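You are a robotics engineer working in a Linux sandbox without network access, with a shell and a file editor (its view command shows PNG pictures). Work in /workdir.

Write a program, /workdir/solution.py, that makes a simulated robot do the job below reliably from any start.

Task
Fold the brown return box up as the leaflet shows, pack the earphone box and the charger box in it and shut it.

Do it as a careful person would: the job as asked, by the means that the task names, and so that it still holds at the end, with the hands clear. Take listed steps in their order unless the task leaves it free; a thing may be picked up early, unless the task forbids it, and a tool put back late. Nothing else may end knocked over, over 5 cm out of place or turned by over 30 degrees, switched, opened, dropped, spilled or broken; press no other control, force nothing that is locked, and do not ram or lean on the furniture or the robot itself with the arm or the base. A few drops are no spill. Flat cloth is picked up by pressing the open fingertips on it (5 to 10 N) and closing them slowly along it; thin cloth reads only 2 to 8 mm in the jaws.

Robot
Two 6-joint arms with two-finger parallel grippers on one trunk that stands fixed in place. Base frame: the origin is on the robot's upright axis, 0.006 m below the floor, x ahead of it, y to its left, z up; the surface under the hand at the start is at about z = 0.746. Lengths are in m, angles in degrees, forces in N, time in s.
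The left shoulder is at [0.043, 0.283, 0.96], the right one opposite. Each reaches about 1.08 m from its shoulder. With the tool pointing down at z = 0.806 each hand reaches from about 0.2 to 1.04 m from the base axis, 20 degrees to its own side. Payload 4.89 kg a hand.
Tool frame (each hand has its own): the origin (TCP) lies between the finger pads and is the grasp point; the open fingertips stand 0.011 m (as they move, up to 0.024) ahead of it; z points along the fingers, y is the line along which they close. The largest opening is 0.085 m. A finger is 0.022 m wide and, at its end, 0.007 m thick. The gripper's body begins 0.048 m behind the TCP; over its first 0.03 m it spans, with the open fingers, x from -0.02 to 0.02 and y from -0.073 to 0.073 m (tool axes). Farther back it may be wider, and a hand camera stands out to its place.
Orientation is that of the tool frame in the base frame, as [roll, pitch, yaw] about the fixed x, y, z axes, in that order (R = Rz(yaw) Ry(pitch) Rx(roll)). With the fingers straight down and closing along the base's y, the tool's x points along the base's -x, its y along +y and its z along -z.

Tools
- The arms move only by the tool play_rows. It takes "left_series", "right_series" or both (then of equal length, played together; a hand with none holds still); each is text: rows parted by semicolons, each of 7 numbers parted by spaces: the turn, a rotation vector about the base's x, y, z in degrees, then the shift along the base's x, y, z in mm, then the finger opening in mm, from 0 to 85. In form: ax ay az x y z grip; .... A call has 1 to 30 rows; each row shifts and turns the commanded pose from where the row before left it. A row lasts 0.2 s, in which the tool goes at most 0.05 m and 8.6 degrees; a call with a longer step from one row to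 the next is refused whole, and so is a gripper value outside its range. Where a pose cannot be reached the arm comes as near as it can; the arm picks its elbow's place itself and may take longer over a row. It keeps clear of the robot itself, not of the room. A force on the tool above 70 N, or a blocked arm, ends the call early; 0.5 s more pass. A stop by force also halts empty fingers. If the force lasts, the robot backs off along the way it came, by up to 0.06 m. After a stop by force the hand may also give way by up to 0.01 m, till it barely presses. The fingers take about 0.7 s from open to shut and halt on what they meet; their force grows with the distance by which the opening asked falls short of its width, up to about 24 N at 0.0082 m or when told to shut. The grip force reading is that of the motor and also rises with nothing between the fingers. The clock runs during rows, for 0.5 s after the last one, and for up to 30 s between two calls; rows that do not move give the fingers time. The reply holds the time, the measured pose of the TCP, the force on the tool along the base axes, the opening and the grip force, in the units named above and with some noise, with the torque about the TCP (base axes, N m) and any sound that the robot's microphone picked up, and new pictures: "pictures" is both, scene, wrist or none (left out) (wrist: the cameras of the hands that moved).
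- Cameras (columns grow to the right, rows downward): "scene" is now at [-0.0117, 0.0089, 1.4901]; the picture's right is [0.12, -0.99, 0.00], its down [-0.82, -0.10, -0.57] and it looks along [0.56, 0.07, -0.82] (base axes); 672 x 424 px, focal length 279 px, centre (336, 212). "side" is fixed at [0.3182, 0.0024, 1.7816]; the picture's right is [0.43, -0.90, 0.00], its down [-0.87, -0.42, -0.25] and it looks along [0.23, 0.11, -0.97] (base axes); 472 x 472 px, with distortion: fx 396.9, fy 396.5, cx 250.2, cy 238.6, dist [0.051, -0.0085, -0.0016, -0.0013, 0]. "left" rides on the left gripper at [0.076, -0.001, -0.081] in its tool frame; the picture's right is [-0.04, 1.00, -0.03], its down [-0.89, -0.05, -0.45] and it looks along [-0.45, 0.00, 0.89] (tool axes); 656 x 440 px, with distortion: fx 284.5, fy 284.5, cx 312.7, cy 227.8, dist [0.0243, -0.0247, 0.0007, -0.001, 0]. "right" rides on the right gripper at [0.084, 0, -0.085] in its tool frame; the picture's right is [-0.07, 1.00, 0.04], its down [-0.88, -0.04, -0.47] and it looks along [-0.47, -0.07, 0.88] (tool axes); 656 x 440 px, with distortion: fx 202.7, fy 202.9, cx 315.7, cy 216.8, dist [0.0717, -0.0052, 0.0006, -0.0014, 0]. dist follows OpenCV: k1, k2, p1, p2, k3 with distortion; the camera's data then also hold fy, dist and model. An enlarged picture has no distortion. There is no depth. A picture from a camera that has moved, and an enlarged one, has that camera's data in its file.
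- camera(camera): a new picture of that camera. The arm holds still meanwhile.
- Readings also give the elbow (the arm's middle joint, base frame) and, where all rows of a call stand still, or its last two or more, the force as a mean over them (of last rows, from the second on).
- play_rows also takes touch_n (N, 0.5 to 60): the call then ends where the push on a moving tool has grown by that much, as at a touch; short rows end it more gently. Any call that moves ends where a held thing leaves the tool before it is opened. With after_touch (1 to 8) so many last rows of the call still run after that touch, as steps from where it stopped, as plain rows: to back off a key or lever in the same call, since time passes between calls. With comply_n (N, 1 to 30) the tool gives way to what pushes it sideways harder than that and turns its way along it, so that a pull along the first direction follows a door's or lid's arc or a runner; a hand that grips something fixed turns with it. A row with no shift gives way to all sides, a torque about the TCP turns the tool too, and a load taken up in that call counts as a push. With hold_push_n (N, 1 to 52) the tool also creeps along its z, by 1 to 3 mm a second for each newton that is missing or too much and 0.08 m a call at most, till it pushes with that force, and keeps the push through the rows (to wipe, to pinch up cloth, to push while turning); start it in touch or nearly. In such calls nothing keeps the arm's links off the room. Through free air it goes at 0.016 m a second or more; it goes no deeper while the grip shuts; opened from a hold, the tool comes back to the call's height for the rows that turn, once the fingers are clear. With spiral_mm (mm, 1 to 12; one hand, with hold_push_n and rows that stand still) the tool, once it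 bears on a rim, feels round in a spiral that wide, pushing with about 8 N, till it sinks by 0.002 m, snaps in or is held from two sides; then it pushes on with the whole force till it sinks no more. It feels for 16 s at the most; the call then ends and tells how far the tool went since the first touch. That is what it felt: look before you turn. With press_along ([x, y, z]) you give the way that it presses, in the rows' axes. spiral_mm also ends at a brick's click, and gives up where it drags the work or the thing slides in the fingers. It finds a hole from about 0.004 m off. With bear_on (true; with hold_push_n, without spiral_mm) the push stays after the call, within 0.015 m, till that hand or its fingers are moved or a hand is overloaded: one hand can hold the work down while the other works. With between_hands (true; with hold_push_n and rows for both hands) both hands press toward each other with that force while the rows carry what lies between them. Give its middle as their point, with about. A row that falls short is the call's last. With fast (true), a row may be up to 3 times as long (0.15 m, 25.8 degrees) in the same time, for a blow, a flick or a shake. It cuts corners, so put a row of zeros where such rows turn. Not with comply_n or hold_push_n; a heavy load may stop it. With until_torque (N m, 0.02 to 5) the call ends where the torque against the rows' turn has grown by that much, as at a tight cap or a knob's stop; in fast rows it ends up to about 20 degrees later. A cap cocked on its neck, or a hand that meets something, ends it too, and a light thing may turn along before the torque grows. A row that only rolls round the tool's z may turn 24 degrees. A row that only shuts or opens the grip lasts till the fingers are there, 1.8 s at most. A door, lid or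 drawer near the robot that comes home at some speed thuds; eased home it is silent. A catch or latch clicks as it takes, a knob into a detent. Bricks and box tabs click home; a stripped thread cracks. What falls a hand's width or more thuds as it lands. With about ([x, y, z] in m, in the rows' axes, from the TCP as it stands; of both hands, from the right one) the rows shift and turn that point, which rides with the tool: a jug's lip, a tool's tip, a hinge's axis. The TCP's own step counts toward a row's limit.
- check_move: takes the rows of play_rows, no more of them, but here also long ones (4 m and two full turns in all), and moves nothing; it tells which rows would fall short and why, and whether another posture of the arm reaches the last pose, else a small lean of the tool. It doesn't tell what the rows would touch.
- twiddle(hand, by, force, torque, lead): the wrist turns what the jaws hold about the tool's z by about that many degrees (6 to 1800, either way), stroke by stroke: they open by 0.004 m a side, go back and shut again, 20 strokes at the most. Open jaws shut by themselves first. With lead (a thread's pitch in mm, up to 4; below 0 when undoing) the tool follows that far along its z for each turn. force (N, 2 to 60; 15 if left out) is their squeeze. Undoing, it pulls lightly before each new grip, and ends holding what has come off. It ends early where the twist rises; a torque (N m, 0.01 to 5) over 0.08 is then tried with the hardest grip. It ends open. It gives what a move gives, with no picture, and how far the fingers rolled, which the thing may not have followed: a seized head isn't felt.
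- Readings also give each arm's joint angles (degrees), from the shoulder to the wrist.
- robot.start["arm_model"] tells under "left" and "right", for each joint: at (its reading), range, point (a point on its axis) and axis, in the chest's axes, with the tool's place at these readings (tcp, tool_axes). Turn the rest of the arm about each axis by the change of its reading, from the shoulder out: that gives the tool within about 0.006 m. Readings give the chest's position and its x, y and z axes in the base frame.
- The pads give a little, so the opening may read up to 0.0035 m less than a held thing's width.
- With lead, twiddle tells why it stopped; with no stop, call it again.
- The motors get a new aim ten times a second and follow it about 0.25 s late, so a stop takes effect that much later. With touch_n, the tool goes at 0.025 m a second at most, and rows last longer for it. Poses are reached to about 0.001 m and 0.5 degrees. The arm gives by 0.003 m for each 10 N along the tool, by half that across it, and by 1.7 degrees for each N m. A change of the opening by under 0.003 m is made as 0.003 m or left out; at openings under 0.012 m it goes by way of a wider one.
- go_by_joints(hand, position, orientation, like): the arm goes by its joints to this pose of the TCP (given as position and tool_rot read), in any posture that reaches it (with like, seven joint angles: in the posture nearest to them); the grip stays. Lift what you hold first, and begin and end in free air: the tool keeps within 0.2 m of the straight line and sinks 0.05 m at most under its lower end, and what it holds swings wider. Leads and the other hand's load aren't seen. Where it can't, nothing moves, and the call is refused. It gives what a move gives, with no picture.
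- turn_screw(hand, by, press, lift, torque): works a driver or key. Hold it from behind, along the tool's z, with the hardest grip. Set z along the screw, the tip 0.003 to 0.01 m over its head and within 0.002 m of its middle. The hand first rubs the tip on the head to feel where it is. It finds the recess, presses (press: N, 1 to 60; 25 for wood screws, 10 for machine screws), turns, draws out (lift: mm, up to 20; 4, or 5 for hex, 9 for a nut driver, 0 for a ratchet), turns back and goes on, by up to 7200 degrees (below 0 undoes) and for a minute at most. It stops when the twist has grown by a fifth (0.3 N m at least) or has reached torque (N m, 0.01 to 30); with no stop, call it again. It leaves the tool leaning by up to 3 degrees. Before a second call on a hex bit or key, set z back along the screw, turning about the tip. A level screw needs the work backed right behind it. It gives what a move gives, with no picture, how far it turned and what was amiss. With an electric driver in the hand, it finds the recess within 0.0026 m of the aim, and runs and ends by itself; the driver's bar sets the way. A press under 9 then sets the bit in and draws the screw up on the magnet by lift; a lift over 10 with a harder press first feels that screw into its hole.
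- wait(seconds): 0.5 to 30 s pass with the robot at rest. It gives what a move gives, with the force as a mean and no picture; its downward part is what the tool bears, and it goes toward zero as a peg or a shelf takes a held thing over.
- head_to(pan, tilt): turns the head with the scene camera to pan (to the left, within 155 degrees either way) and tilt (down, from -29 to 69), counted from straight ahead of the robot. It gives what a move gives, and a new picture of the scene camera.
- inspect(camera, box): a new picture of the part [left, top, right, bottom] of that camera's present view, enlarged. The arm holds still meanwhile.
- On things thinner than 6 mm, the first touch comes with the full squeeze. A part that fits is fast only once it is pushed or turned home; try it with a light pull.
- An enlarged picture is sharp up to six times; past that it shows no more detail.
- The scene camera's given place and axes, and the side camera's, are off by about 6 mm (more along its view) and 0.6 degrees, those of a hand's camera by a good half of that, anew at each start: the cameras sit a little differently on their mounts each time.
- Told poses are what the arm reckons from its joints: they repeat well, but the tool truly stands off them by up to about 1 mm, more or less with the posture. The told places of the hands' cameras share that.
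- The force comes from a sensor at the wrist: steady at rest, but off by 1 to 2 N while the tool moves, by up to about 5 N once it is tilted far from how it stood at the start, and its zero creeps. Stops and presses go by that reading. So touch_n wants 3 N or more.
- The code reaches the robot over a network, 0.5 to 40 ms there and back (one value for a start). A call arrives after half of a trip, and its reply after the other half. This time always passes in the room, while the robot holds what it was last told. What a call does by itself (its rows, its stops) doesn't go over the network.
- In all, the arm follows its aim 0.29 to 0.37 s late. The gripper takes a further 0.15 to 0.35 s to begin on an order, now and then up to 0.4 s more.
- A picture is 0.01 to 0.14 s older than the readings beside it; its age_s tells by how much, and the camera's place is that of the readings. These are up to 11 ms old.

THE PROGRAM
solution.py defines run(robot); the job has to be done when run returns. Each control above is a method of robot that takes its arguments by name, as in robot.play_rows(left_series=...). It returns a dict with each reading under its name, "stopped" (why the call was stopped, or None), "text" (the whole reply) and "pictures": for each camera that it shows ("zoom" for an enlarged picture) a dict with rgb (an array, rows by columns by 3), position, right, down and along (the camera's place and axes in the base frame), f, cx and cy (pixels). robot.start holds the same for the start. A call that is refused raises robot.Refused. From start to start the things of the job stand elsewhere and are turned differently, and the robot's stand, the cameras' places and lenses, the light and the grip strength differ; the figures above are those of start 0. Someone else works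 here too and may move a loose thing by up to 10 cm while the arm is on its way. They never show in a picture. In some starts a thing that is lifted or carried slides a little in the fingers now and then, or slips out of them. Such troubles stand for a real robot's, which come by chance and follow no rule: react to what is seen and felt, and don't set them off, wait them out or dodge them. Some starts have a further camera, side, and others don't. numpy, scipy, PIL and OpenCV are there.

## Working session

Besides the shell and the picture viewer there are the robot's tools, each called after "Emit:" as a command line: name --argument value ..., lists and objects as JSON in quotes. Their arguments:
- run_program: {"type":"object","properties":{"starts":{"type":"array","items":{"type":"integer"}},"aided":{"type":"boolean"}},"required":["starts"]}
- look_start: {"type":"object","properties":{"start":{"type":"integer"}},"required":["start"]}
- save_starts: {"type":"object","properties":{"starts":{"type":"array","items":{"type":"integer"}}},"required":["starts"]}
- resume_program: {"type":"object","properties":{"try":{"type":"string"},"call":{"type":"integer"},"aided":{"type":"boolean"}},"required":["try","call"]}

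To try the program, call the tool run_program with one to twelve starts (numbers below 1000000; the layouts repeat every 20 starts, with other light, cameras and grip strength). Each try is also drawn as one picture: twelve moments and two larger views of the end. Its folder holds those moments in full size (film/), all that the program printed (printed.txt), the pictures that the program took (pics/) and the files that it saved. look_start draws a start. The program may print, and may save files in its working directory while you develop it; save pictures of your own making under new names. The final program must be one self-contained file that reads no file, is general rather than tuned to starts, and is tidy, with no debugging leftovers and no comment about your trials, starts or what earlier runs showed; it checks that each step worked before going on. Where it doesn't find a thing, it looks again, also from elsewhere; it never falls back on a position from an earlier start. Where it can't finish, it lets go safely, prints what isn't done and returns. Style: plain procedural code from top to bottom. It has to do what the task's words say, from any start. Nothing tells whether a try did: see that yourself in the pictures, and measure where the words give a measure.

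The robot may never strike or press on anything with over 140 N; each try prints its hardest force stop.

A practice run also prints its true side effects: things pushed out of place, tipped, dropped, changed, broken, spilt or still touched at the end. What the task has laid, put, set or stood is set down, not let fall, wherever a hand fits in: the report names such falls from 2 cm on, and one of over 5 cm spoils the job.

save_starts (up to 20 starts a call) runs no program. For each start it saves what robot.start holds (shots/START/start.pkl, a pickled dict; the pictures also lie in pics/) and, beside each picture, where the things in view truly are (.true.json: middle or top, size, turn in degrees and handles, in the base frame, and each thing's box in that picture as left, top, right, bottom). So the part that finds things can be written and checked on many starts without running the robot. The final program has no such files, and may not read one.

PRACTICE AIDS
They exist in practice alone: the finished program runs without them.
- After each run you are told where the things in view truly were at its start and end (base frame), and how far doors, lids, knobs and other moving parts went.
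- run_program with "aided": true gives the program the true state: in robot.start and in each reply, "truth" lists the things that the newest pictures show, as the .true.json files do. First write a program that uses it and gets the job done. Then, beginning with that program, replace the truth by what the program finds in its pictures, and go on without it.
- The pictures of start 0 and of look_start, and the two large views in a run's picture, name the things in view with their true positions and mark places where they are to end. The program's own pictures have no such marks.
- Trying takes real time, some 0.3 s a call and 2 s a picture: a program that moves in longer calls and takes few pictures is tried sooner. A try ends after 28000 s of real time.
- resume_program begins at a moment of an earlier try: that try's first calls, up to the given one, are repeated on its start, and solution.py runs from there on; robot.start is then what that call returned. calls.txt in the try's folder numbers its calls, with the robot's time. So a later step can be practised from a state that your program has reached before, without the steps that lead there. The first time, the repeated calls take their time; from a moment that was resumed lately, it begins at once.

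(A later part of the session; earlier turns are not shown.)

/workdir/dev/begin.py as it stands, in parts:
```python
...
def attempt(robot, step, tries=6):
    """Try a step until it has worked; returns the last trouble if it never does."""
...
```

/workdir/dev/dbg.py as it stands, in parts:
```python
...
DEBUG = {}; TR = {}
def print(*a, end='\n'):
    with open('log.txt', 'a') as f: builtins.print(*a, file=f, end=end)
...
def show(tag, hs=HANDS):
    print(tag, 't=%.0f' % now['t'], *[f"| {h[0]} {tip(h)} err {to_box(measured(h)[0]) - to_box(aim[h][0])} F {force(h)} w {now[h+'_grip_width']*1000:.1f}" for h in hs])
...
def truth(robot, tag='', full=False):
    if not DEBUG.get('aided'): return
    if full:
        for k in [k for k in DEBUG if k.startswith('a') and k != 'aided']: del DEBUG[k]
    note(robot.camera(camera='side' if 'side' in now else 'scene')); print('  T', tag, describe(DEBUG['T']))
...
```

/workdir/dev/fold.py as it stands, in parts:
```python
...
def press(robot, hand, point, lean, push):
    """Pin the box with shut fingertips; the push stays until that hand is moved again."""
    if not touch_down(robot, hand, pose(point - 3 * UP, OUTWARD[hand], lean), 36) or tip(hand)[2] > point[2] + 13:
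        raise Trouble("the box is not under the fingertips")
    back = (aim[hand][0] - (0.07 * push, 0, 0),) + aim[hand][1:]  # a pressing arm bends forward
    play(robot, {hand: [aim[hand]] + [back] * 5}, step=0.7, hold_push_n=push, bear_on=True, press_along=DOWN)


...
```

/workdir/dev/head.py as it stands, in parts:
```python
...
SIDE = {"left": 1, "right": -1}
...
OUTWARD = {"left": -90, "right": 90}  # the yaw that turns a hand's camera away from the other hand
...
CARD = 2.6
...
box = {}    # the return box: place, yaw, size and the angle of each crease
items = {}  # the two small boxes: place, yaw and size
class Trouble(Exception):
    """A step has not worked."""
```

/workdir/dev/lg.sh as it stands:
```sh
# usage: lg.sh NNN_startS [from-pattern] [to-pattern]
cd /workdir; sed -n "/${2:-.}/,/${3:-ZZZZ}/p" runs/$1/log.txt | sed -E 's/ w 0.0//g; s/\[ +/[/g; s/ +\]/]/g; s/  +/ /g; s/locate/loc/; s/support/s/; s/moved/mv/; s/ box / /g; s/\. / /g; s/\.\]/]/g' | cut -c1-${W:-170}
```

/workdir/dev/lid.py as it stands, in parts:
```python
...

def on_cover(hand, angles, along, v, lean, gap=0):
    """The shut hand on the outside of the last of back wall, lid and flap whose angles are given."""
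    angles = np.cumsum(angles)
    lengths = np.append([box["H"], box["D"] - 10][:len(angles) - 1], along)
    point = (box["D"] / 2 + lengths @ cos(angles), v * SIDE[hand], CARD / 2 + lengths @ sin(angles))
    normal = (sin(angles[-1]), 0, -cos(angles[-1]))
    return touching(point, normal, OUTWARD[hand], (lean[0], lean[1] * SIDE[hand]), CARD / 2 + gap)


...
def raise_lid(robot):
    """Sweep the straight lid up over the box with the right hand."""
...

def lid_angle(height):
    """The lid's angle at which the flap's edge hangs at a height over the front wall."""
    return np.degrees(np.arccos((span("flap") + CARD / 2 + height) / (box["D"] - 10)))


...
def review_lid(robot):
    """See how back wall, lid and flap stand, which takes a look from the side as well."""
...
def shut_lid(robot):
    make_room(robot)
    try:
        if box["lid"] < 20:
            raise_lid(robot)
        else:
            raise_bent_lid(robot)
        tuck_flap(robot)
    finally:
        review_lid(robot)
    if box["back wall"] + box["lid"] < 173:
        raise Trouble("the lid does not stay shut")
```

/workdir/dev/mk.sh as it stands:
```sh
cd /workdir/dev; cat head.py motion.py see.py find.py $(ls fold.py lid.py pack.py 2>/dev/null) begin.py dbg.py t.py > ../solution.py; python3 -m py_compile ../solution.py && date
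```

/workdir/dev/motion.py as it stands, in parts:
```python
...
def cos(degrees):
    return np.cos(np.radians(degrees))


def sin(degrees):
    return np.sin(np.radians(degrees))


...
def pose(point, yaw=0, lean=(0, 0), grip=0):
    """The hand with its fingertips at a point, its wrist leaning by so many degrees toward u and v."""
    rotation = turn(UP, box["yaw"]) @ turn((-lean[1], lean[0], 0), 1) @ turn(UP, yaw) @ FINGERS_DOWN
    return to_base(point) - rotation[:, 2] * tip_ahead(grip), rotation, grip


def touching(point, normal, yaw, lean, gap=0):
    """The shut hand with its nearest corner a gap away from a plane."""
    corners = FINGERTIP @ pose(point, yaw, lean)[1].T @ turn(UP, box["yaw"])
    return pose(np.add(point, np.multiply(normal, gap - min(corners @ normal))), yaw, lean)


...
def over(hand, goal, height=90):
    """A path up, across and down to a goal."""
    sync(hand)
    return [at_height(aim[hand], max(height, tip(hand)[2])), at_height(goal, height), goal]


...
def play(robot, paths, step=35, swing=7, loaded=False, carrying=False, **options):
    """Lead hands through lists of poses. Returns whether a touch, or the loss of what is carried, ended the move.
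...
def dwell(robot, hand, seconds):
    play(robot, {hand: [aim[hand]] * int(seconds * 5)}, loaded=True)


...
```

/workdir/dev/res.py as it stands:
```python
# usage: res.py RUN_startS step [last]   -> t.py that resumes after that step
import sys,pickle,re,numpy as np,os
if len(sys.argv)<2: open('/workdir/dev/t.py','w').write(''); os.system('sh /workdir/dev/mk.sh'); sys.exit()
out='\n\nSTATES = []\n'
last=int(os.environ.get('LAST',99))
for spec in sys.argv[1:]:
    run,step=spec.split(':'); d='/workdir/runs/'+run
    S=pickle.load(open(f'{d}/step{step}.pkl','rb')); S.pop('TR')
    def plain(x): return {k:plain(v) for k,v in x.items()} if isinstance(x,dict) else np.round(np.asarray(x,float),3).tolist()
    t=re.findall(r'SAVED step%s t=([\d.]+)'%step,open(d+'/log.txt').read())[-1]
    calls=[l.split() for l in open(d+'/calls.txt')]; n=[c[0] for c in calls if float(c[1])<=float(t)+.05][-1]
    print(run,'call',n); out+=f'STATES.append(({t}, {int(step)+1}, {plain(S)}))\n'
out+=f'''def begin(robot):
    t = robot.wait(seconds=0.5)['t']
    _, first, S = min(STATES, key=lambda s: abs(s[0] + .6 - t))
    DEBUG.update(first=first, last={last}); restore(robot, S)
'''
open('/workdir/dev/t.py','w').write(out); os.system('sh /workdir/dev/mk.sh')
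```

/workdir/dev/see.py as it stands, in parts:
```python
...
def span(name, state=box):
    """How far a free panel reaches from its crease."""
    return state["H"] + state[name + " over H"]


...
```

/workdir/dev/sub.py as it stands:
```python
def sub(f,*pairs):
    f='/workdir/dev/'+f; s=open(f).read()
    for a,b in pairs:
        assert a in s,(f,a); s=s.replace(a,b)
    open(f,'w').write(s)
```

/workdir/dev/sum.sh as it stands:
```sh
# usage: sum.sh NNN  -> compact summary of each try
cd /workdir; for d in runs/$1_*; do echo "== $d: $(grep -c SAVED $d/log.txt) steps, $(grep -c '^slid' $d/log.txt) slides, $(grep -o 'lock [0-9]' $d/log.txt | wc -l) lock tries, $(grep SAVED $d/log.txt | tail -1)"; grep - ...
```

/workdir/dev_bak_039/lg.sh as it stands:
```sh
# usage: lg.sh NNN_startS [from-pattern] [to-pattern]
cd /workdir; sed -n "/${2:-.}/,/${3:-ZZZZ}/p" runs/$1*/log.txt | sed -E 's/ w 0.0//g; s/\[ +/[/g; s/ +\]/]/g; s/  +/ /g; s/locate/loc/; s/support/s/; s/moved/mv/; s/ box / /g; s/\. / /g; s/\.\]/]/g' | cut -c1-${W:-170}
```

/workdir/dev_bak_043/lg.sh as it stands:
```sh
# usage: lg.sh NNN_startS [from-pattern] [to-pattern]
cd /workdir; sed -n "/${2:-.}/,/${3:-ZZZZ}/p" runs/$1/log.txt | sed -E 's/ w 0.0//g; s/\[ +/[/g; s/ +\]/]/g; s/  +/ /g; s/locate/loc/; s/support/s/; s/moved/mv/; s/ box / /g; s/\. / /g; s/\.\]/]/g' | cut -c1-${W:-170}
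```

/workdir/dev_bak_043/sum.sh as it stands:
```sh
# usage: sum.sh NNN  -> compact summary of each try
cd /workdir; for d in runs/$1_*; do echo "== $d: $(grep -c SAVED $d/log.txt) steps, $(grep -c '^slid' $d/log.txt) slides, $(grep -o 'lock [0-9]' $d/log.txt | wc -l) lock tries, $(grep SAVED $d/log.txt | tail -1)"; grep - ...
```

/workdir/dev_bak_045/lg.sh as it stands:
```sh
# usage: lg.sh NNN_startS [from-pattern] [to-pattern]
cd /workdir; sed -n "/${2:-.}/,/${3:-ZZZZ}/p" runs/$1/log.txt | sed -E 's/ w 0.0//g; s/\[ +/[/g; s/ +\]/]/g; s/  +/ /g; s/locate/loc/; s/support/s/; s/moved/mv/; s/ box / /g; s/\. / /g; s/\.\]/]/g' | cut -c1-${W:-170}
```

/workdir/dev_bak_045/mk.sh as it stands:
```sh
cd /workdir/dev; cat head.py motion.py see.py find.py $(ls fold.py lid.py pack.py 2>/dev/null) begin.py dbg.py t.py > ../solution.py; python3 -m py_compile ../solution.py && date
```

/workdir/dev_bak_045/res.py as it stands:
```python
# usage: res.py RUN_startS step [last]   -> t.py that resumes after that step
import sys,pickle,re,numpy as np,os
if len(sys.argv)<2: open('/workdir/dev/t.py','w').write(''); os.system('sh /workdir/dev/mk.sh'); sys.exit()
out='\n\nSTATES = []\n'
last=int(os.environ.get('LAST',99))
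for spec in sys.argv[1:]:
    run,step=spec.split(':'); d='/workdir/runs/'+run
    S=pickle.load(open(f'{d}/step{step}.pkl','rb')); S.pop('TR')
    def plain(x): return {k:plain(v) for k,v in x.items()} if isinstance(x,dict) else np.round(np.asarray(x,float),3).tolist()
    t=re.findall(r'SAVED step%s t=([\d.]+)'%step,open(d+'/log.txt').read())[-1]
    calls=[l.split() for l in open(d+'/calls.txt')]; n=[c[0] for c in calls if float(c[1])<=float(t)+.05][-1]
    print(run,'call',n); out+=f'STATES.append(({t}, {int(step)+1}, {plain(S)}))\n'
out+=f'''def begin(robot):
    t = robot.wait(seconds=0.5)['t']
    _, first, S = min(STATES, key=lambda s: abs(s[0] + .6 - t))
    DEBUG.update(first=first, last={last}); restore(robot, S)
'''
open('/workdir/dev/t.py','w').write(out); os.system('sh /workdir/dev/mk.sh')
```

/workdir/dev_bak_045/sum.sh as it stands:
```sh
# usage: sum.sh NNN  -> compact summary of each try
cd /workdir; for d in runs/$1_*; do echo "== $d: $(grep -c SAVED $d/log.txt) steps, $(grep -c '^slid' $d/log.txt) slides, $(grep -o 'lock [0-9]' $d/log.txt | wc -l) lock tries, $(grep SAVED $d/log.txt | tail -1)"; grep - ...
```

```bash
cd /workdir && cp -r dev dev_bak_047; sh dev/sum.sh 047
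```

```text
== runs/047_start61: 9 steps, 2 slides, 1 lock tries, SAVED step8 t=903.0
TROUBLE the earphone box is not between the fingers
147:  side 0.94  bw=87 l=92 ls=90 rs=90 fw=87 iw=90 lw=103 rw=103 f=88
== runs/047_start63: 9 steps, 1 slides, 1 lock tries, SAVED step8 t=889.2
TROUBLE the earphone box is not between the fingers
142:  side 1.00  bw=87 l=92 ls=90 rs=89 fw=88 iw=90 lw=105 rw=106 f=88
== runs/047_start64: 9 steps, 2 slides, 1 lock tries, SAVED step8 t=858.8
136:  side 0.98  bw=86 l=92 ls=90 rs=90 fw=87 iw=90 lw=99 rw=101 f=88
== runs/047_start67: 9 steps, 2 slides, 1 lock tries, SAVED step8 t=875.3
136:  side 1.00  bw=87 l=91 ls=90 rs=90 fw=87 iw=90 lw=100 rw=101 f=88
== runs/047_start70: 9 steps, 2 slides, 1 lock tries, SAVED step8 t=925.5
TROUBLE the inner wall's tabs do not hold
146:  side 0.99  bw=87 l=92 ls=90 rs=90 fw=87 iw=90 lw=105 rw=105 f=88
== runs/047_start71: 9 steps, 1 slides, 1 lock tries, SAVED step8 t=876.4
TROUBLE the charger box is not between the fingers
142:  side 0.99  bw=87 l=92 ls=89 rs=90 fw=86 iw=90 lw=105 rw=105 f=88
== runs/047_start72: 9 steps, 3 slides, 0 lock tries, SAVED step8 t=921.2
TROUBLE the inner wall's tabs do not hold
149:  side 0.99  bw=87 l=91 ls=89 rs=90 fw=86 iw=90 lw=103 rw=103 f=88
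== runs/047_start73: 9 steps, 1 slides, 1 lock tries, SAVED step8 t=916.7
TROUBLE the inner wall's tabs do not hold
140:  side 0.85  bw=85 l=94 ls=89 rs=89 fw=85 iw=90 lw=96 rw=104 f=88
== runs/047_start74: 9 steps, 2 slides, 1 lock tries, SAVED step8 t=934.4
TROUBLE the inner wall's tabs do not hold
146:  side 1.00  bw=88 l=92 ls=89 rs=90 fw=89 iw=90 lw=105 rw=106 f=88
== runs/047_start75: 9 steps, 4 slides, 1 lock tries, SAVED step8 t=906.9
142:  side 0.72  bw=87 l=92 ls=89 rs=90 fw=86 iw=90 lw=106 rw=106 f=88
== runs/047_start77: 9 steps, 1 slides, 1 lock tries, SAVED step8 t=861.0
130:  side 0.98  bw=87 l=90 ls=90 rs=90 fw=89 iw=90 lw=104 rw=104 f=88
== runs/047_start79: 9 steps, 3 slides, 1 lock tries, SAVED step8 t=900.0
TROUBLE the charger box has slipped out of the fingers
148:  side 0.99  bw=87 l=92 ls=89 rs=89 fw=87 iw=90 lw=105 rw=110 f=88
```

View /workdir/runs/047_start64/film.png

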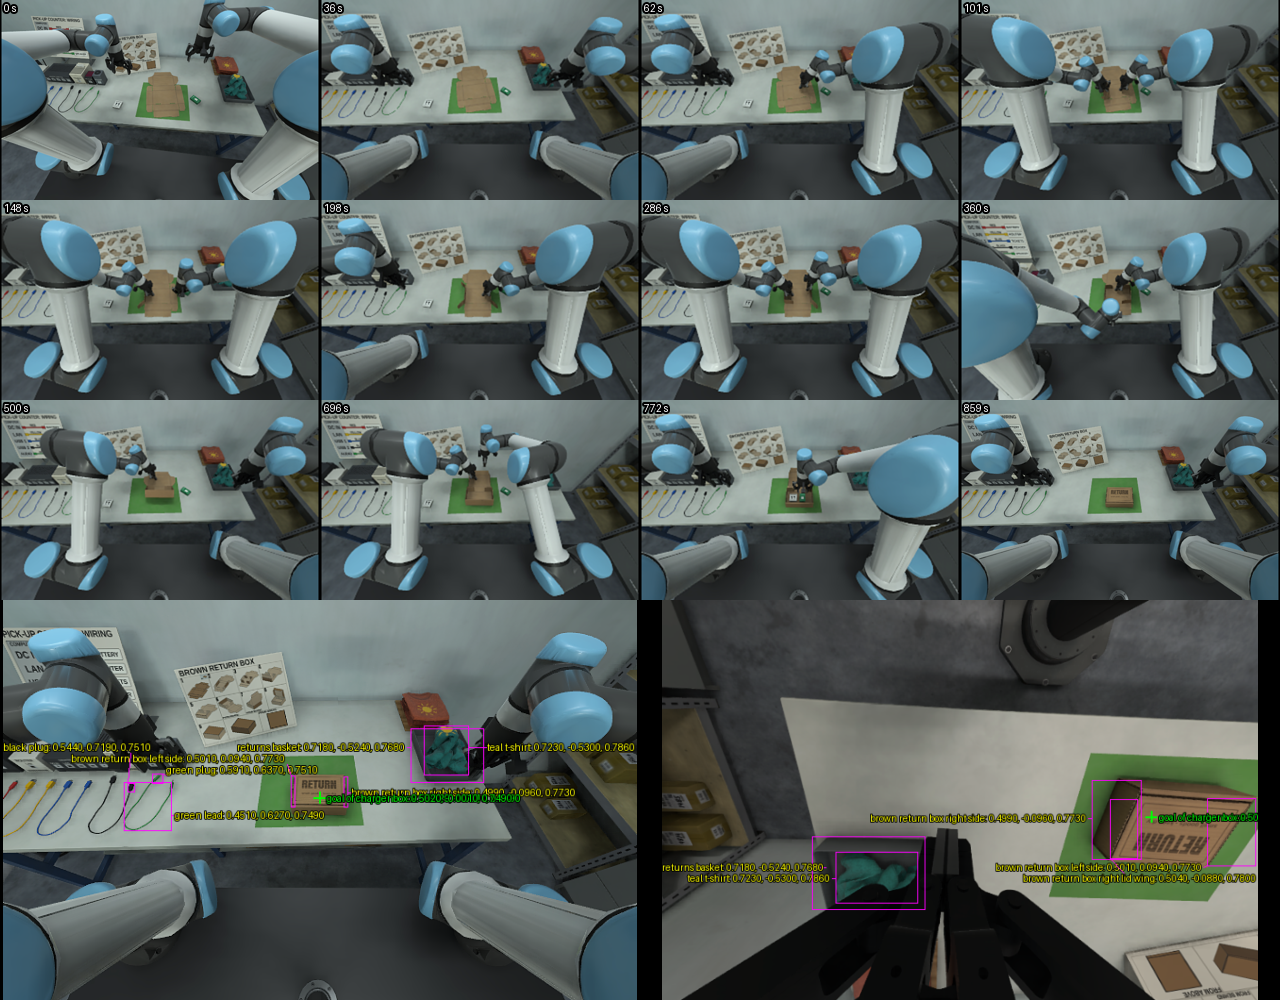

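```bash
cd /workdir && for s in 61 63 71 79; do echo == $s; W=230 sh dev/lg.sh 047_start$s "SAVED step6" "SAVED step7" | grep -v -E "^ loc|^room" | sed -E 's/ z=[0-9.]+//; s/height=.*//' | grep -B4 -A4 TROUBLE; done
```

```text
== 61
 find charger 25 0.85 s 1.00 => err x=504.8 y=-242.0 yaw=137.2 width=45.6 length=79.1 
 find earphone 25 0.44 find earphone 120 0.44 find earphone 520 0.74 s 1.00 => err x=424.8 y=237.9 yaw=151.5 width=53.3 length=61.3 
grip 59.3: 0.1 N t=744 | l [-53.5 237.6 6] err [0.2 -0 0] F [0.1 0.2 -0.8] w 59.2
grip 56.2: 0.1 N t=745 | l [-53.8 237.7 5.6] err [0.1 0.1 -0.4] F [-0.2 0.1 -0.4] w 56.3
TROUBLE the earphone is not between the fingers
 find earphone 25 0.16 find earphone 120 0.69 s 1.00 => err x=354.7 y=260.8 yaw=153.4 width=53.3 length=61.2 
 find charger 25 0.85 s 1.00 => err x=504.8 y=-242.0 yaw=137.2 width=45.6 length=79.1 
 find earphone 25 0.7 s 1.00 => err x=354.7 y=260.9 yaw=153.4 width=53.3 length=61.2 
 find charger 25 0.85 s 1.00 => err x=504.8 y=-242.0 yaw=137.2 width=45.6 length=79.1 
== 63
 find charger 25 0.92 s 0.99 => err x=388.0 y=-266.3 yaw=51.3 width=48.5 length=81.6 
 find earphone 25 0.6 s 1.00 => err x=477.2 y=228.6 yaw=73.6 width=57.3 length=65.7 
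grip 63.7: 0.1 N t=729 | l [10.2 258 5.4] err [-0.2 0.2 -0.6] F [0 0.1 0.4] w 64.4
grip 60.6: 0.0 N t=730 | l [10 258.1 6.4] err [-0.2 0.3 0.4] F [-0.2 -0.3 -0.3] w 61.3
TROUBLE the earphone is not between the fingers
 find earphone 25 0.15 find earphone 120 0.85 s 1.00 => err x=440.2 y=316.2 yaw=73.2 width=57.1 length=65.7 
 find charger 25 0.92 s 0.99 => err x=388.0 y=-266.2 yaw=51.3 width=48.5 length=81.6 
 find earphone 25 0.85 s 1.00 => err x=440.2 y=316.1 yaw=73.2 width=57.2 length=65.7 
 find charger 25 0.92 s 0.98 => err x=388.1 y=-266.3 yaw=51.4 width=48.5 length=81.5 
== 71
 find charger 25 0.92 s 1.00 => err x=461.5 y=-261.2 yaw=-83.3 width=45.2 length=77.0 
 find charger 25 0.89 s 0.98 => err x=461.5 y=-261.2 yaw=-83.3 width=45.3 length=77.0 
grip 43.3: 0.1 N t=755 | r [-5.3 -225.1 6.2] err [-0.2 -0.1 0.2] F [-0.6 -0.1 -1.1] w 43.3
grip 40.2: 0.1 N t=756 | r [-5.2 -225.2 5.7] err [-0.2 0 -0.3] F [-0.5 -0.6 -1] w 40.6
TROUBLE the charger is not between the fingers
 find earphone 25 0.69 s 1.00 => err x=505.9 y=-4.8 yaw=81.9 width=53.5 length=61.6 
 find charger 25 0.18 find charger 120 0.92 s 1.00 => err x=509.6 y=-332.8 yaw=-82.6 width=45.2 length=76.8 
 find charger 25 0.92 s 1.00 => err x=509.6 y=-332.7 yaw=-82.6 width=45.2 length=76.9 
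 find charger 25 0.86 s 0.90 => err x=509.5 y=-332.7 yaw=-82.6 width=45.2 length=76.9 
== 79
 find charger 25 0.93 s 1.00 => err x=412.6 y=-306.8 yaw=-137.2 width=44.4 length=75.4 
 find charger 25 0.88 s 1.00 => err x=412.7 y=-306.7 yaw=-137.2 width=44.4 length=75.4 
grip 42.4: 8.1 N t=780 | r [-30 -209.7 5.9] err [-0.3 0.4 -0.1] F [-0.7 -0.3 0.9] w 44.3
 STOPPED t=782 stopped in row 7 (right hand): the held thing left the tool; the commanded pose is now the measured one
TROUBLE the charger has slipped out of the fingers
 find earphone 25 0.67 s 0.90 => err x=461.6 y=-64.2 yaw=86.1 width=58.2 length=60.0 
 find charger 25 0.93 s 1.00 => err x=415.2 y=-299.0 yaw=-134.4 width=44.4 length=75.4 
 find charger 25 0.94 s 1.00 => err x=415.2 y=-299.0 yaw=-134.4 width=44.4 length=75.4 
 find charger 25 0.89 s 1.00 => err x=415.2 y=-299.0 yaw=-134.4 width=44.4 length=75.4 
```

```bash
cd /workdir && for s in 70 72 73 74 64; do echo == $s; W=150 sh dev/lg.sh 047_start$s "SAVED step2" "SAVED step4" | grep -E "^(bent|upright|rolled|TROUBLE|pass 2)|lock|TEXT|STOP|fw=" | sed -E 's/ loc.*est//; s/ls=[0-9]+ rs=[0-9]+//' | awk '/^bent/{b=$0; next} {if(b){print b; b=""}; print}' ; done
```

```text
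== 70
pass 2 t=377 | l [-80.6 29.8 81.5] err [0.4 0 -1.5] F [-1.7 -0.7 0.2]
bent t=386 | l [-49.4 29.4 37.8] err [1.5 -0.5 1.7] F [1.9 -0 6.7]
  fw=50 iw=34
  fw=50 iw=33
  fw=50 iw=30
  fw=50 iw=28
upright t=435 | l [-48.9 29.3 74.5] err [-0.5 -0.7 0.8] F [-3.1 -0.2 1.7] w 85.3 | r [55 18.3 7.3] err [2.2 -0.1 -0.4] F [-1.8 0.5 29.6]
 STOPPED t=444 stopped in row 6 (left hand): the held thing left the tool; the commanded pose is now the measured one
 STOPPED t=447 stopped in row 7 (left hand): the held thing left the tool; the commanded pose is now the measured one
rolled t=451 | l [-68.8 29.4 15.5] err [3.2 -0.5 1.5] F [10.6 -2.5 1.2] w 19.5 | r [54.2 18.8 7.1] err [1.5 0.4 -0.6] F [-3.1 1.1 30]
  fw=51 iw=64
TROUBLE the inner wall's tabs do not hold
  fw=51 iw=62
  fw=51 iw=59
upright t=491 | l [-49 30.3 74] err [-0.6 0.3 0.3] F [-3.5 -0 3.2] w 85.5 | r [55.3 18.5 6.9] err [2.2 0.1 -0.8] F [-2.4 -0.2 29.5]
rolled t=506 | l [-69.4 30.1 14.3] err [2.9 0 0.3] F [6.8 -0.2 0.5] w 16.0 | r [56.2 18.5 7.3] err [3.1 0.1 -0.4] F [-1 -0.1 29]
 TEXT t=515 heard: click, click
  fw=89 iw=9
== 72
pass 2 t=383 | l [-76.9 30.3 84] err [-0.1 0.2 -2.3] F [-1.9 1 -0.2]
bent t=392 | l [-44.7 29.6 41] err [2.1 -0.3 1.6] F [3.4 -1.3 6.7]
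  fw=49 iw=32
  fw=49 iw=29
  fw=49 iw=28
  fw=49 iw=28
upright t=439 | l [-44.6 30.1 77.1] err [-0.4 0.1 0.1] F [-3.3 0.5 -0.3] w 83.7 | r [51.6 19.1 6.4] err [2 0.4 -0.7] F [-0.6 0.2 29.9]
 STOPPED t=448 stopped in row 7 (left hand): the held thing left the tool; the commanded pose is now the measured one
 STOPPED t=450 stopped in row 6 (left hand): the held thing left the tool; the commanded pose is now the measured one
 STOPPED t=453 stopped in row 6 (left hand): the held thing left the tool; the commanded pose is now the measured one
rolled t=455 | l [-64.6 29.6 15.6] err [3.4 -0.4 1.6] F [8.2 0.3 1.8] w 19.2 | r [51.7 19.1 6.4] err [2.2 0.5 -0.7] F [-0.3 -0.1 30.4]
  fw=88 iw=90
TROUBLE the inner wall's tabs do not hold
  fw=87 iw=90
  fw=86 iw=90
upright t=495 | l [-43.6 31.1 76.7] err [0.6 1.1 -0.3] F [-0.6 1.4 -0.5] w 84.9 | r [51.2 17.3 6.4] err [2.1 0.5 -0.6] F [-1 -0.4 30.4]
 TEXT t=497 heard: click, click
rolled t=509 | l [-67.1 30.3 13.8] err [1.4 0.3 -0.2] F [-1 -0.6 -1] w 12.1 | r [51.3 17.3 6.4] err [2.2 0.5 -0.6] F [-0.1 0.2 29.9]
  fw=87 iw=90
== 73
pass 2 t=377 | l [-72.3 29.9 77] err [-0.4 -0 -2.2] F [-1.5 0.2 0.1]
bent t=387 | l [-40.6 29.7 33.1] err [1.1 -0.3 0.8] F [1.5 -0.2 7.3]
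  fw=49 iw=33
  fw=50 iw=31
  fw=50 iw=28
upright t=422 | l [-39.8 29.7 70.2] err [-0.7 -0.3 0.3] F [-2 -0.3 1.3] w 85.2 | r [45.8 17.2 6.5] err [1.9 -0.1 -0.6] F [-1 -0.2 30.5]
 STOPPED t=432 stopped in row 6 (left hand): the held thing left the tool; the commanded pose is now the measured one
rolled t=439 | l [-59.3 29.5 16] err [3.8 -0.6 2] F [8.1 0.9 2.5] w 19.2 | r [46.4 17.3 6.4] err [2.5 -0 -0.7] F [0.9 1 30.6]
  fw=50 iw=33
TROUBLE the inner wall's tabs do not hold
  fw=50 iw=32
  fw=50 iw=29
upright t=478 | l [-40.4 29.4 70.6] err [-1.2 -0.7 0.8] F [-2 -0.7 1.9] w 85.2 | r [46.7 17.4 6.5] err [1.7 -0.4 -0.4] F [-0.1 0.2 28.5]
rolled t=494 | l [-61.9 29.3 14.7] err [1.6 -0.9 0.7] F [5.4 0.7 1.5] w 13.6 | r [47.2 17.5 6.4] err [2.2 -0.3 -0.5] F [1.1 0.9 31.3]
 TEXT t=503 heard: click, click
  fw=85 iw=90
== 74
pass 2 t=382 | l [-82.2 30.2 85.9] err [-0.2 0.1 -2.5] F [-0.2 -2.7 -0.4]
bent t=392 | l [-50.8 29.9 43.6] err [1.3 -0 2.1] F [2.2 -1.4 8.3]
  fw=50 iw=35
  fw=50 iw=35
  fw=50 iw=34
upright t=427 | l [-50.1 29.2 79.6] err [-0.7 -0.8 0.6] F [0.3 -2.8 1.4] w 85.0 | r [56 18.7 6.9] err [2 0 -0.4] F [-0.9 -1.1 29.8]
 STOPPED t=437 stopped in row 7 (left hand): the held thing left the tool; the commanded pose is now the measured one
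rolled t=441 | l [-69.3 29.8 14.5] err [3.8 -0.1 0.5] F [8.8 0.8 0.3] w 19.9 | r [56 18.8 6.9] err [2 0.1 -0.4] F [-1.5 -0.6 29.9]
  fw=50 iw=37
TROUBLE the inner wall's tabs do not hold
  fw=50 iw=38
  fw=50 iw=39
upright t=480 | l [-49.7 30.5 79.6] err [-0.2 0.5 0.6] F [0.2 -5.3 0.5] w 85.0 | r [56.3 17.8 6.6] err [2.2 -0 -0.7] F [-1.2 -0.1 29.5]
 STOPPED t=493 stopped in row 6 (left hand): the held thing left the tool; the commanded pose is now the measured one
rolled t=495 | l [-70.9 30.3 14.7] err [2.3 0.4 0.7] F [7 0.6 0.7] w 16.8 | r [56.5 18 6.6] err [2.4 0.2 -0.7] F [-1.6 0.3 29.7]
 TEXT t=504 heard: click, click
  fw=89 iw=9
== 64
pass 2 t=371 | l [-74.1 30.2 79.9] err [0.4 0.3 -1.4] F [-0.3 2.5 0.4]
bent t=380 | l [-42.5 30 35.9] err [1.8 -0 1.5] F [3 -0.8 7.9]
  fw=50 iw=60
  fw=49 iw=55
  fw=50 iw=50
upright t=414 | l [-42.1 30.5 71.9] err [-0.3 0.5 -0.1] F [-0.9 3.1 0.6] w 85.3 | r [49.1 17.9 6.8] err [1.8 -0.2 -0.9] F [-2.7 -0.8 28.8]
 STOPPED t=427 stopped in row 5 (left hand): the held thing left the tool; the commanded pose is now the measured one
rolled t=430 | l [-63.8 29.7 14.8] err [2 -0.3 0.8] F [8.2 0.1 1.1] w 16.8 | r [49.3 18 6.8] err [2 -0.1 -0.9] F [-3.6 -0.5 30.6]
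 TEXT t=438 heard: click, click
  fw=88 iw=9
```

```bash
cd /workdir; for d in runs/047_* runs/045_*; do echo -n "$(basename $d | sed s/_start/:/) "; grep -E "^(lid|flap|in|over|down) t=" $d/log.txt | tail -5 | python3 -c "
import sys,re
for l in sys.stdin:
    F=re.findall(r'F (\[[^\]]*\])',l); print(l.split()[0],*[re.sub(r'\s+',' ',f).replace('[ ','[') for f in F],end=' ')
print()"; done
```

```text
047:61 lid [-2.8 2.7 19.3] [2.9 -1. 1.8] flap [-4.8 1.1 1.7] [3.2 -0.2 0. ] in [-4.3 2.7 13.8] [2.5 -0.4 0.2] over [-2.5 2.7 13.9] [-2.1 -0.2 2. ] down [-1.8 0.2 1.9] 
047:63 lid [-1.7 2.1 19.5] [4.2 -1.9 2.7] flap [-4.4 0.5 4.9] [4.2 -1.1 -1. ] in [-5.3 1.2 11.5] [2.3 -1.2 -0.9] over [-2.5 0.5 14.1] [1.4 -0.5 0.2] down [0.2 -0.8 0.2] 
047:64 lid [1.9 3.9 20.6] [-0.1 0.8 0.6] flap [-2.4 2.1 2.7] [1. 1.1 -0.6] in [-2.8 3.8 12.8] [1.9 0.6 -1.4] over [-1.1 3.8 13.1] [-1.6 1.4 1.4] down [-1.5 0.9 -0.2] 
047:67 lid [-0.5 0.9 18.9] [0.4 -1.4 0.3] flap [-2.5 -1.9 0.6] [1.8 -1.4 -0.2] in [-4.3 0.5 14. ] [2.3 -0.8 -1.1] over [-2.3 -0.4 13.4] [-1.4 -0.7 1.2] down [-0.8 -0.7 0.2] 
047:70 lid [-0.2 0.7 19.7] [1.2 0.9 0.1] flap [-3.1 -0.1 1.5] [2.5 1.2 -0.4] in [-4.3 1.5 12.6] [2.4 1.1 -0.7] over [-1.7 1.8 15.1] [-0.2 1.4 0.9] down [-0.1 1.2 0.9] 
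047:71 lid [-3.4 3.1 18.5] [4.5 -0.1 1.6] flap [-6.3 0.7 4.6] [3.7 1.1 -0.9] in [-6.5 1. 11.3] [3.7 1.3 -0.9] over [-4.1 0.8 13.7] [1.5 1.2 0.8] down [1.2 1. -0.2] 
047:72 lid [-1.1 2.3 18.8] [1.6 0.7 -0.7] flap [-4.8 1.5 0.3] [3.2 -0.3 -0.7] in [-4.5 2.5 14.7] [3.7 -0.4 -1.1] over [-2.1 2.1 14.4] [0.5 0.5 0.7] down [-0.1 0.2 0.1] 
047:73 lid [0.8 1.6 19.6] [2.3 1.5 1.1] flap [-3.1 -0.1 2.8] [3.4 1.6 -0.3] in [-3.9 0.7 13.6] [4.1 1.2 -0.5] over [-1.5 0.7 13. ] [0.8 1.6 1.4] down [0.6 1.6 0.9] 
047:74 lid [1.5 -2.6 18.3] [4.1 0.4 2.3] flap [-0.8 -2. 1.3] [2.9 1.2 0.5] in [-0.4 -1.9 12.1] [2. 0.6 0. ] over [-0.8 -1.8 15.1] [1.3 0.3 1.8] down [0.5 0.9 2.1] 
047:75 lid [-4.3 -0.5 18.2] [7.6 -1. 3.9] flap [-4. -3.4 2.6] [4.1 0.6 -0.5] in [-5.1 -0.3 11.5] [4.1 0.7 -0.1] over [-2.1 -0.1 15. ] [1.2 0.1 1.8] down [0.8 0.4 1. ] 
047:77 lid [-0.5 -0.1 19.8] [2.1 -1.5 1.1] flap [-4.6 -0.5 1.3] [4.1 -1.9 -0.3] in [-5. 1. 13.] [3.4 -2.3 0.1] over [-1.9 0.7 13.2] [-0. -1.7 2.1] down [0.3 -0.9 1.4] 
047:79 lid [-0.6 0.6 19.7] [3.6 2.7 3.1] flap [-5.9 -0.9 2.6] [3.1 1. -1.1] in [-5.9 0.1 12.7] [3.1 0.7 -1.2] over [-5.7 0. 13.3] [-0.1 0.5 2.9] down [-0.7 0.9 0. ] 
045:40 lid [1.4 1.7 20.8] [4.2 1. 0.5] flap [-1.5 0.1 -1.3] [2.9 0.9 -2. ] in [-2.5 0.9 12.9] [3.4 1.3 -2.5] over [-0.7 0.8 13.2] [1.3 0.9 -0.1] down [1. 0.9 -1. ] 
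045:42 lid [0.2 1.3 20.1] [1.7 0.6 0.3] flap [-3.5 0.4 -0.7] [3.4 0.4 -0.3] in [-5.8 1.4 13.3] [4. 0.2 -0.4] over [-3.1 1.4 13.4] [-0.3 1. 2.2] down [0.1 0.3 0.5] 
045:45 lid [5.4 1.7 19.8] [2.1 0.2 -0.6] flap [0.1 0. 3.1] [4.1 0.8 -2.1] in [0.5 -0.1 12. ] [4.9 0.3 -2.2] over [3.4 0.2 13.8] [-0. 0.4 0.2] down [0.2 -0.1 -0.4] 
045:46 lid [-1.6 1.5 18.2] [6.4 1.6 4.5] flap [-4.2 0.1 1.7] [3.5 0.7 0.6] in [-4.2 0.8 11.1] [3.8 0.9 0.8] over [-2.3 0.7 14.7] [1.9 0.7 2.9] down [0.1 0.8 1.7] 
045:48 lid [-1.9 3. 17.7] [4.4 -0.7 5.1] flap [-5.1 1.1 0.2] [3.2 -0.3 -0.9] in [-5. 2.3 12.8] [3. 0.2 -0.4] over [-3.8 2.2 13.2] [-0.7 -0.1 2.7] down [-0.8 -0. 0.8] 
045:49 lid [1.1 1. 19. ] [3.4 0. 1.2] flap [-0.6 -1.5 0.9] [2.5 0.2 -0.7] in [-1.9 0.4 14. ] [3. 0.2 -0.4] over [-0.2 0.1 13.1] [1.7 0.4 2.6] down [-0.8 -0.2 1.4] 
045:56 lid [-1.1 0.1 19.2] [1.8 0.8 1.2] flap [-4.7 -1.3 1.5] [3.9 0.4 -0.6] in [-2.7 -0.4 12.9] [2.7 -0.2 -0.3] over [-2.6 -0.4 13.7] [-0.6 1. 1.9] down [-0.6 0.5 1.2] 
045:58 lid [3.3 0.1 18.6] [1.2 1.4 1.9] flap [-0.8 -1.1 1. ] [3.1 1.6 0. ] in [-2. -0.1 13.9] [4.1 2.4 -0.2] over [-0.8 -0.5 13. ] [-0.9 1. 4.5] down [-1.7 1.1 2.7] 
```

```bash
cd /workdir && python3 - <<'E'
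import sys; sys.path.insert(0,'dev')
from sub import sub
sub('lid.py',
('''def on_cover(hand, angles, along, v, lean, gap=0):
    """The shut hand on the outside of the last of back wall, lid and flap whose angles are given."""
    angles = np.cumsum(angles)
    lengths = np.append([box["H"], box["D"] - 10][:len(angles) - 1], along)
    point = (box["D"] / 2 + lengths @ cos(angles), v * SIDE[hand], CARD / 2 + lengths @ sin(angles))
    normal = (sin(angles[-1]), 0, -cos(angles[-1]))
    return touching(point, normal, OUTWARD[hand], (lean[0], lean[1] * SIDE[hand]), CARD / 2 + gap)
''','''def cover_point(angles, along, v):
    """A point of the last of back wall, lid and flap whose angles are given."""
    slopes = np.cumsum(angles)
    lengths = np.append([box["H"], box["D"] - 10][:len(slopes) - 1], along)
    return box["D"] / 2 + lengths @ cos(slopes), v, CARD / 2 + lengths @ sin(slopes)


def on_cover(hand, angles, along, v, lean, gap=0):
    """The shut hand on the outside of back wall, lid or flap; v and the second lean count toward the hand's own side."""
    s = SIDE[hand]
    normal = (sin(sum(angles)), 0, -cos(sum(angles)))
    return touching(cover_point(angles, along, s * v), normal, OUTWARD[hand], (lean[0], s * lean[1]), CARD / 2 + gap)
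'''),
('''def lid_angle(height):''','''def bend_flap_again(robot):
    """A flap that has lost its fold cannot be tucked in: pinch it, and bend it by leading the lid back."""
    def at_flap(angles, grip=0, along=16):
        return pose(cover_point(angles, along, 25), OUTWARD["left"], (90 - sum(angles), 0), grip)

    first, bent, last = (box["back wall"], box["lid"], box["flap"]), (15, 25, 112), (55, 35, 55)
    clear = span("flap") + 25
    press(robot, "right", (4 - box["D"] / 2, 40 - box["W"] / 2, box["H"]), (0, -35), 25)
    play(robot, {"left": over("left", at_flap(first, 60, clear), 270) + [at_flap(first, 60)] + [at_flap(first)] * 5})
    show('pinched'); truth(robot)  #DBG
    play(robot, {"left": [at_flap(angles) for angles in np.linspace(first, bent, 12)]}, step=15)
    dwell(robot, "left", 9)
    show('rebent'); truth(robot)  #DBG
    back = [at_flap(angles) for angles in np.linspace(bent, last, 12)]
    play(robot, {"left": back + [at_flap(last, 60)] * 5 + [at_flap(last, 60, clear)]}, step=15)
    truth(robot, 'let go')  #DBG
    review_lid(robot)
    if box["flap"] < 45:
        raise Trouble("the flap does not stay folded")


def lid_angle(height):'''),
('''    try:
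        if box["lid"] < 20:
            raise_lid(robot)
''','''    try:
        if box["flap"] < 45 and box["lid"] >= 20:
            bend_flap_again(robot)
        if box["lid"] < 20:
            raise_lid(robot)
'''))
E
python3 dev/res.py 040_start3:8; cat >> dev/t.py <<'E'
    DEBUG['first'] = 8; box.setdefault('lid', 0)
    for it in items.values(): it.update(inside=True, placed=True)
    review_lid(robot)
attempt.__defaults__ = (2,)
E
cp dev/t.py dev/t_retry.py; sh dev/mk.sh
```

```text
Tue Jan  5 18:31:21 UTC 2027
040_start3 call 325
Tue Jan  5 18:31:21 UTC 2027
```

Emit:
resume_program --try "040_start3" --call 444 --aided true

```text
start 3: the program ran to its end; ended at 1225 s after 89 calls; force stops 1, the hardest at 81 N; side effects: none; picture: runs/048_start3/film.png
truly, at the start (base frame, m): brown return box middle [0.443, -0.049, 0.746], turned -118.0 degrees; earphone box middle [0.479, 0.231, 0.753], turned 74.0 degrees; brown return box inside top [0.445, -0.05, 0.748], turned -118.0 degrees; charger box middle [0.388, -0.266, 0.754], turned 51.0 degrees; leaflet middle [0.869, 0.286, 0.878], turned -94.0 degrees; brown return box right lid wing middle [0.577, -0.245, 0.746], turned to 0.0 degrees (shut 90.0, open 0.0); brown return box right back ear middle [0.478, -0.205, 0.746], turned to 0.0 degrees (shut 90.0, open 0.0); brown return box lid middle [0.626, -0.147, 0.746], turned to 0.0 degrees (shut 90.0, open 0.0); brown return box left side middle [0.501, 0.058, 0.746], turned to -0.0 degrees (shut 90.0, open 0.0); brown return box lid flap middle [0.711, -0.192, 0.746], turned to 0.0 degrees (shut 90.0, open 0.0); brown return box left back ear middle [0.592, 0.009, 0.746], turned to 0.0 degrees (shut 90.0, open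 0.0); brown return box back wall middle [0.537, -0.099, 0.746], turned to -0.0 degrees (shut 90.0, open 0.0); brown return box left front ear middle [0.407, 0.108, 0.746], turned to -0.0 degrees (shut 90.0, open 0.0); brown return box right side middle [0.386, -0.156, 0.746], turned to -0.0 degrees (shut 90.0, open 0.0); teal t-shirt middle [0.596, -0.601, 0.785], its own corners (two of the hem, then the upper outer ends) [[0.585, -0.567, 0.75], [0.57, -0.59, 0.75], [0.611, -0.675, 0.75], [0.532, -0.499, 0.75]], the middle of its top edge [0.627, -0.548, 0.752], 19% lying open; brown return box left lid wing middle [0.681, -0.051, 0.746], turned to 0.0 degrees (shut 90.0, open 0.0)
truly, at the end (base frame, m): brown return box middle [0.461, -0.001, 0.746], turned -90.0 degrees; earphone box middle [0.467, 0.041, 0.756], turned 85.0 degrees; brown return box inside top [0.463, -0.001, 0.748], turned -90.0 degrees; charger box middle [0.468, -0.033, 0.757], turned 88.0 degrees; green plug middle [0.51, 0.534, 0.75], turned -113.0 degrees; green lead middle [0.405, 0.6, 0.747]; green plug middle [0.544, 0.591, 0.75], turned -106.0 degrees; teal t-shirt middle [0.596, -0.601, 0.785], its own corners (two of the hem, then the upper outer ends) [[0.585, -0.567, 0.75], [0.57, -0.59, 0.75], [0.611, -0.675, 0.75], [0.532, -0.499, 0.75]], the middle of its top edge [0.627, -0.548, 0.752], 19% lying open; returns basket middle [0.591, -0.595, 0.767], turned -92.0 degrees; brown return box right side middle [0.461, -0.094, 0.774], turned to 89.6 degrees (shut 90.0, open 0.0); brown return box left side middle [0.461, 0.093, 0.774], turned to 89.2 degrees (shut 90.0, open 0.0); black plug middle [0.524, 0.685, 0.749], turned -92.0 degrees; brown return box right front ear middle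 [0.386, -0.063, 0.774], turned to 89.6 degrees (shut 90.0, open 0.0); black lead middle [0.401, 0.729, 0.747]; brown return box right back ear middle [0.537, -0.065, 0.774], turned to 87.0 degrees (shut 90.0, open 0.0); brown return box left back ear middle [0.538, 0.063, 0.775], turned to 86.3 degrees (shut 90.0, open 0.0)
truly, parts that move: brown return box right lid wing turns from 90 (shut) to 0 (open) degrees: 0 at the start, 0 to 94.1 on the way, 74.6 at the end; brown return box right back ear turns from 90 (shut) to 0 (open) degrees: 0 at the start, 0 to 87.6 on the way, 87 at the end; brown return box lid turns from 90 (shut) to 0 (open) degrees: 0 at the start, 0 to 52.9 on the way, 13.2 at the end; brown return box left side turns from 90 (shut) to 0 (open) degrees: -0 at the start, -0 to 89.3 on the way, 89.2 at the end; brown return box lid flap turns from 90 (shut) to 0 (open) degrees: 0 at the start, 0 to 109.7 on the way, 62.4 at the end; brown return box left back ear turns from 90 (shut) to 0 (open) degrees: 0 at the start, 0 to 86.9 on the way, 86.3 at the end; brown return box back wall turns from 90 (shut) to 0 (open) degrees: -0 at the start, -0 to 51.3 on the way, 2.5 at the end; brown return box left front ear turns from 90 (shut) to 0 (open) degrees: -0 at the start, -0 to -0 on the way, -0 at the end
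```

```bash
cd /workdir && W=400 sh dev/lg.sh 048_start3 | sed -E 's/ loc 25.* mv/ loc mv/' | cut -c1-170 | head -60
```

```text
 loc mv [13.1 -3.4] -5.5 => T [0.8 -0.1 -0.4] 0 0 lf=27 llw=94 rbe=88 rfe=90 rlw=94 rs=89 | est bw=49 ls=89 rs=89 fw=88 iw=90 lw=94 rw=95 f=27 l=55
 shape {'flap': np.float64(26.50615196415508)} [0 -17 -5 -19 -238 -542 -830 -1044]
 side 0.99 => T [0.8 -0.1 -0.4] 0 0 bw=51 fw=90 iw=91 l=53 lbe=87 ls=89 wt=88 | est bw=50 ls=89 rs=89 fw=88 iw=90 lw=94 rw=95 f=28 l=53
 loc mv [-0.2 0.1] 0.0 => T [1 -0.2 -0.4] 0 0 | est bw=49 ls=89 rs=89 fw=88 iw=90 lw=94 rw=94 f=27 l=55
room: cost 8 at 477 -32 -5 -> 0 at 470 -10 0
pinched t=1053 | l [68 24.4 197.6] err [-0.5 -0.6 0.1] F [0 -2.5 1.2] w 2.7 | r [-73.7 -52.4 64.9] err [1.6 -0.4 -0.8] F [-0.2 1.2 25.3]
 T [1 -0.2 -0.4] 0 0 
rebent t=1069 | l [229.8 25.3 116.8] err [-0.3 0.3 -0.4] F [-1.6 -3.7 2.4] w 2.7 | r [-73.8 -52.3 64.9] err [1.6 -0.3 -0.8] F [-0.4 1.4 24.8]
 T [1 -0.2 -0.4] 0 0 bw=11 l=31 lf=110
 T let go [1 -0.2 -0.4] 0 0 bw=29 l=46 lf=54
 loc mv [-0.1 -0.6] -0.1 => T [1.2 -0.6 -0.4] 0 0 | est bw=38 ls=89 rs=89 fw=89 iw=90 lw=96 rw=94 f=55 l=38
 shape {'flap': np.float64(54.98196118299208)} [0 -1129 -1022 -701 -288 -6 -11 -20]
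 side 0.86 => T [1.2 -0.6 -0.4] -0 0 | est bw=28 ls=89 rs=89 fw=89 iw=90 lw=96 rw=94 f=55 l=46
 T pinned [1.2 -0.6 -0.4] -0 0 
 STOPPED t=1109 stopped in row 21 (right hand): the force on the tool passed its limit at 81 N (the readings are from after the stop); the commanded pose is now the measu
 loc mv [-74.6 14.1] -2.7 => T [1.2 -0.1 -0.4] -0 0 rlw=83 | est bw=12 ls=89 rs=89 fw=89 iw=90 lw=95 rw=85 f=66 l=8
 shape {'flap': 70} [-69 -1203 -1215 -1106 -923 -646 -300 0]
 side 0.91 => T [1 -0.1 -0.4] -0 0 bw=5 l=21 lf=62 | est bw=3 ls=89 rs=89 fw=89 iw=90 lw=95 rw=85 f=62 l=23
TROUBLE a hand has run into something
 T [1 -0.1 -0.4] -0 0 
 loc mv [-0.4 0.1] 0.1 => T [1.4 -0.2 -0.4] -0 0 | est bw=5 ls=89 rs=89 fw=89 iw=90 lw=95 rw=84 f=64 l=20
room: cost 145 at 404 -12 -8 -> 0 at 460 0 0
slid t=1142 | r [-4.8 -93.5 24.7] err [0.3 0 -0.3] F [-0.7 0 0.8] w 2.7
 loc mv [0.2 -0] -0.1 => T [0.8 -1 -0.4] 0 0 | est bw=5 ls=89 rs=89 fw=89 iw=90 lw=95 rw=83 f=65 l=22
room: cost 0 at 460 0 0 -> 0 at 470 0 0
 T pinned [0.8 -1 -0.4] 0 0 
rear t=1167 | l [-72.7 30.7 59.7] err [0.5 0 -2] F [-0.2 -0.2 19.8] | r [92.1 -67.8 33.7] err [0.6 0.2 0.3] F [-0.3 0.7 0.3]
 T [0.8 -1 -0.4] 0 0 bw=2 l=13 rlw=75
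corner t=1171 | l [-72.7 30.7 59.7] err [0.5 0 -2] F [-0.5 0.1 20.3] | r [75 -68.2 68.1] err [0.8 -0.2 0.4] F [-0.3 1 0.1]
 T [0.8 -1 -0.4] 0 0 
lid t=1175 | l [-72.7 30.7 59.7] err [0.5 0 -2] F [0.1 -0.2 19.9] | r [-17.5 -68.8 118.3] err [0.4 -0.8 1] F [-0.4 1.1 0.6]
 T [0.8 -1 -0.4] 0 0 
 T ready [0.8 -1 -0.4] 0 0 
 T took [0.8 -1 -0.4] 0 0 
 T stop [0.8 -1 -0.4] 0 0 
flap t=1189 | l [-65.6 19.7 84.6] err [-1.1 -0.4 -0.2] F [-0.4 -1.6 1.6] | r [93 19.2 36.3] err [0.5 -0.7 1] F [0.3 1 -0.1]
 T [0.8 -1 -0.4] 0 0 
in t=1193 | l [-71.2 20.2 60.1] err [-1.2 0.2 -4] F [-0.3 -0.9 14.5] | r [92.9 19.2 36.4] err [0.4 -0.7 1.1] F [-0 1.2 0.1]
 T [0.8 -1 -0.4] 0 0 
over t=1197 | l [-71.2 20.3 60.1] err [-1.2 0.2 -4] F [-1.1 -0.8 15.3] | r [-31.9 -67.4 83.3] err [0.3 0.7 -0.2] F [-0.6 1 1]
 T [0.8 -1 -0.4] 0 0 
 T on lid [0.8 -1 -0.4] 0 0 
down t=1203 | r [-32.9 -67.7 61.5] err [0.3 0.4 -0.2] F [-0.7 0.8 0.9]
 T [0.8 -1 -0.4] 0 0 
 loc mv [0 -0.2] -0.1 => T [0.8 -0.8 -0.4] 0 0 | est bw=6 ls=89 rs=89 fw=89 iw=90 lw=94 rw=75 f=65 l=9
 shape {'flap': np.float64(65.20902482955773)} [0 -879 -924 -863 -730 -493 -192 -42]
 side 0.91 => T [0.7 -0.7 -0.4] 0 0 | est bw=2 ls=89 rs=89 fw=89 iw=90 lw=94 rw=75 f=63 l=14
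TROUBLE the lid does not stay shut
 T [0.7 -0.7 -0.4] 0 0 
 T END [0.7 -0.7 -0.4] 0 0 lbe=86 ls=89 rbe=87 rfe=90 rs=90
SAVED step8 t=1225.1
Stopped, because the lid does not stay shut Not done: shut the lid.
```

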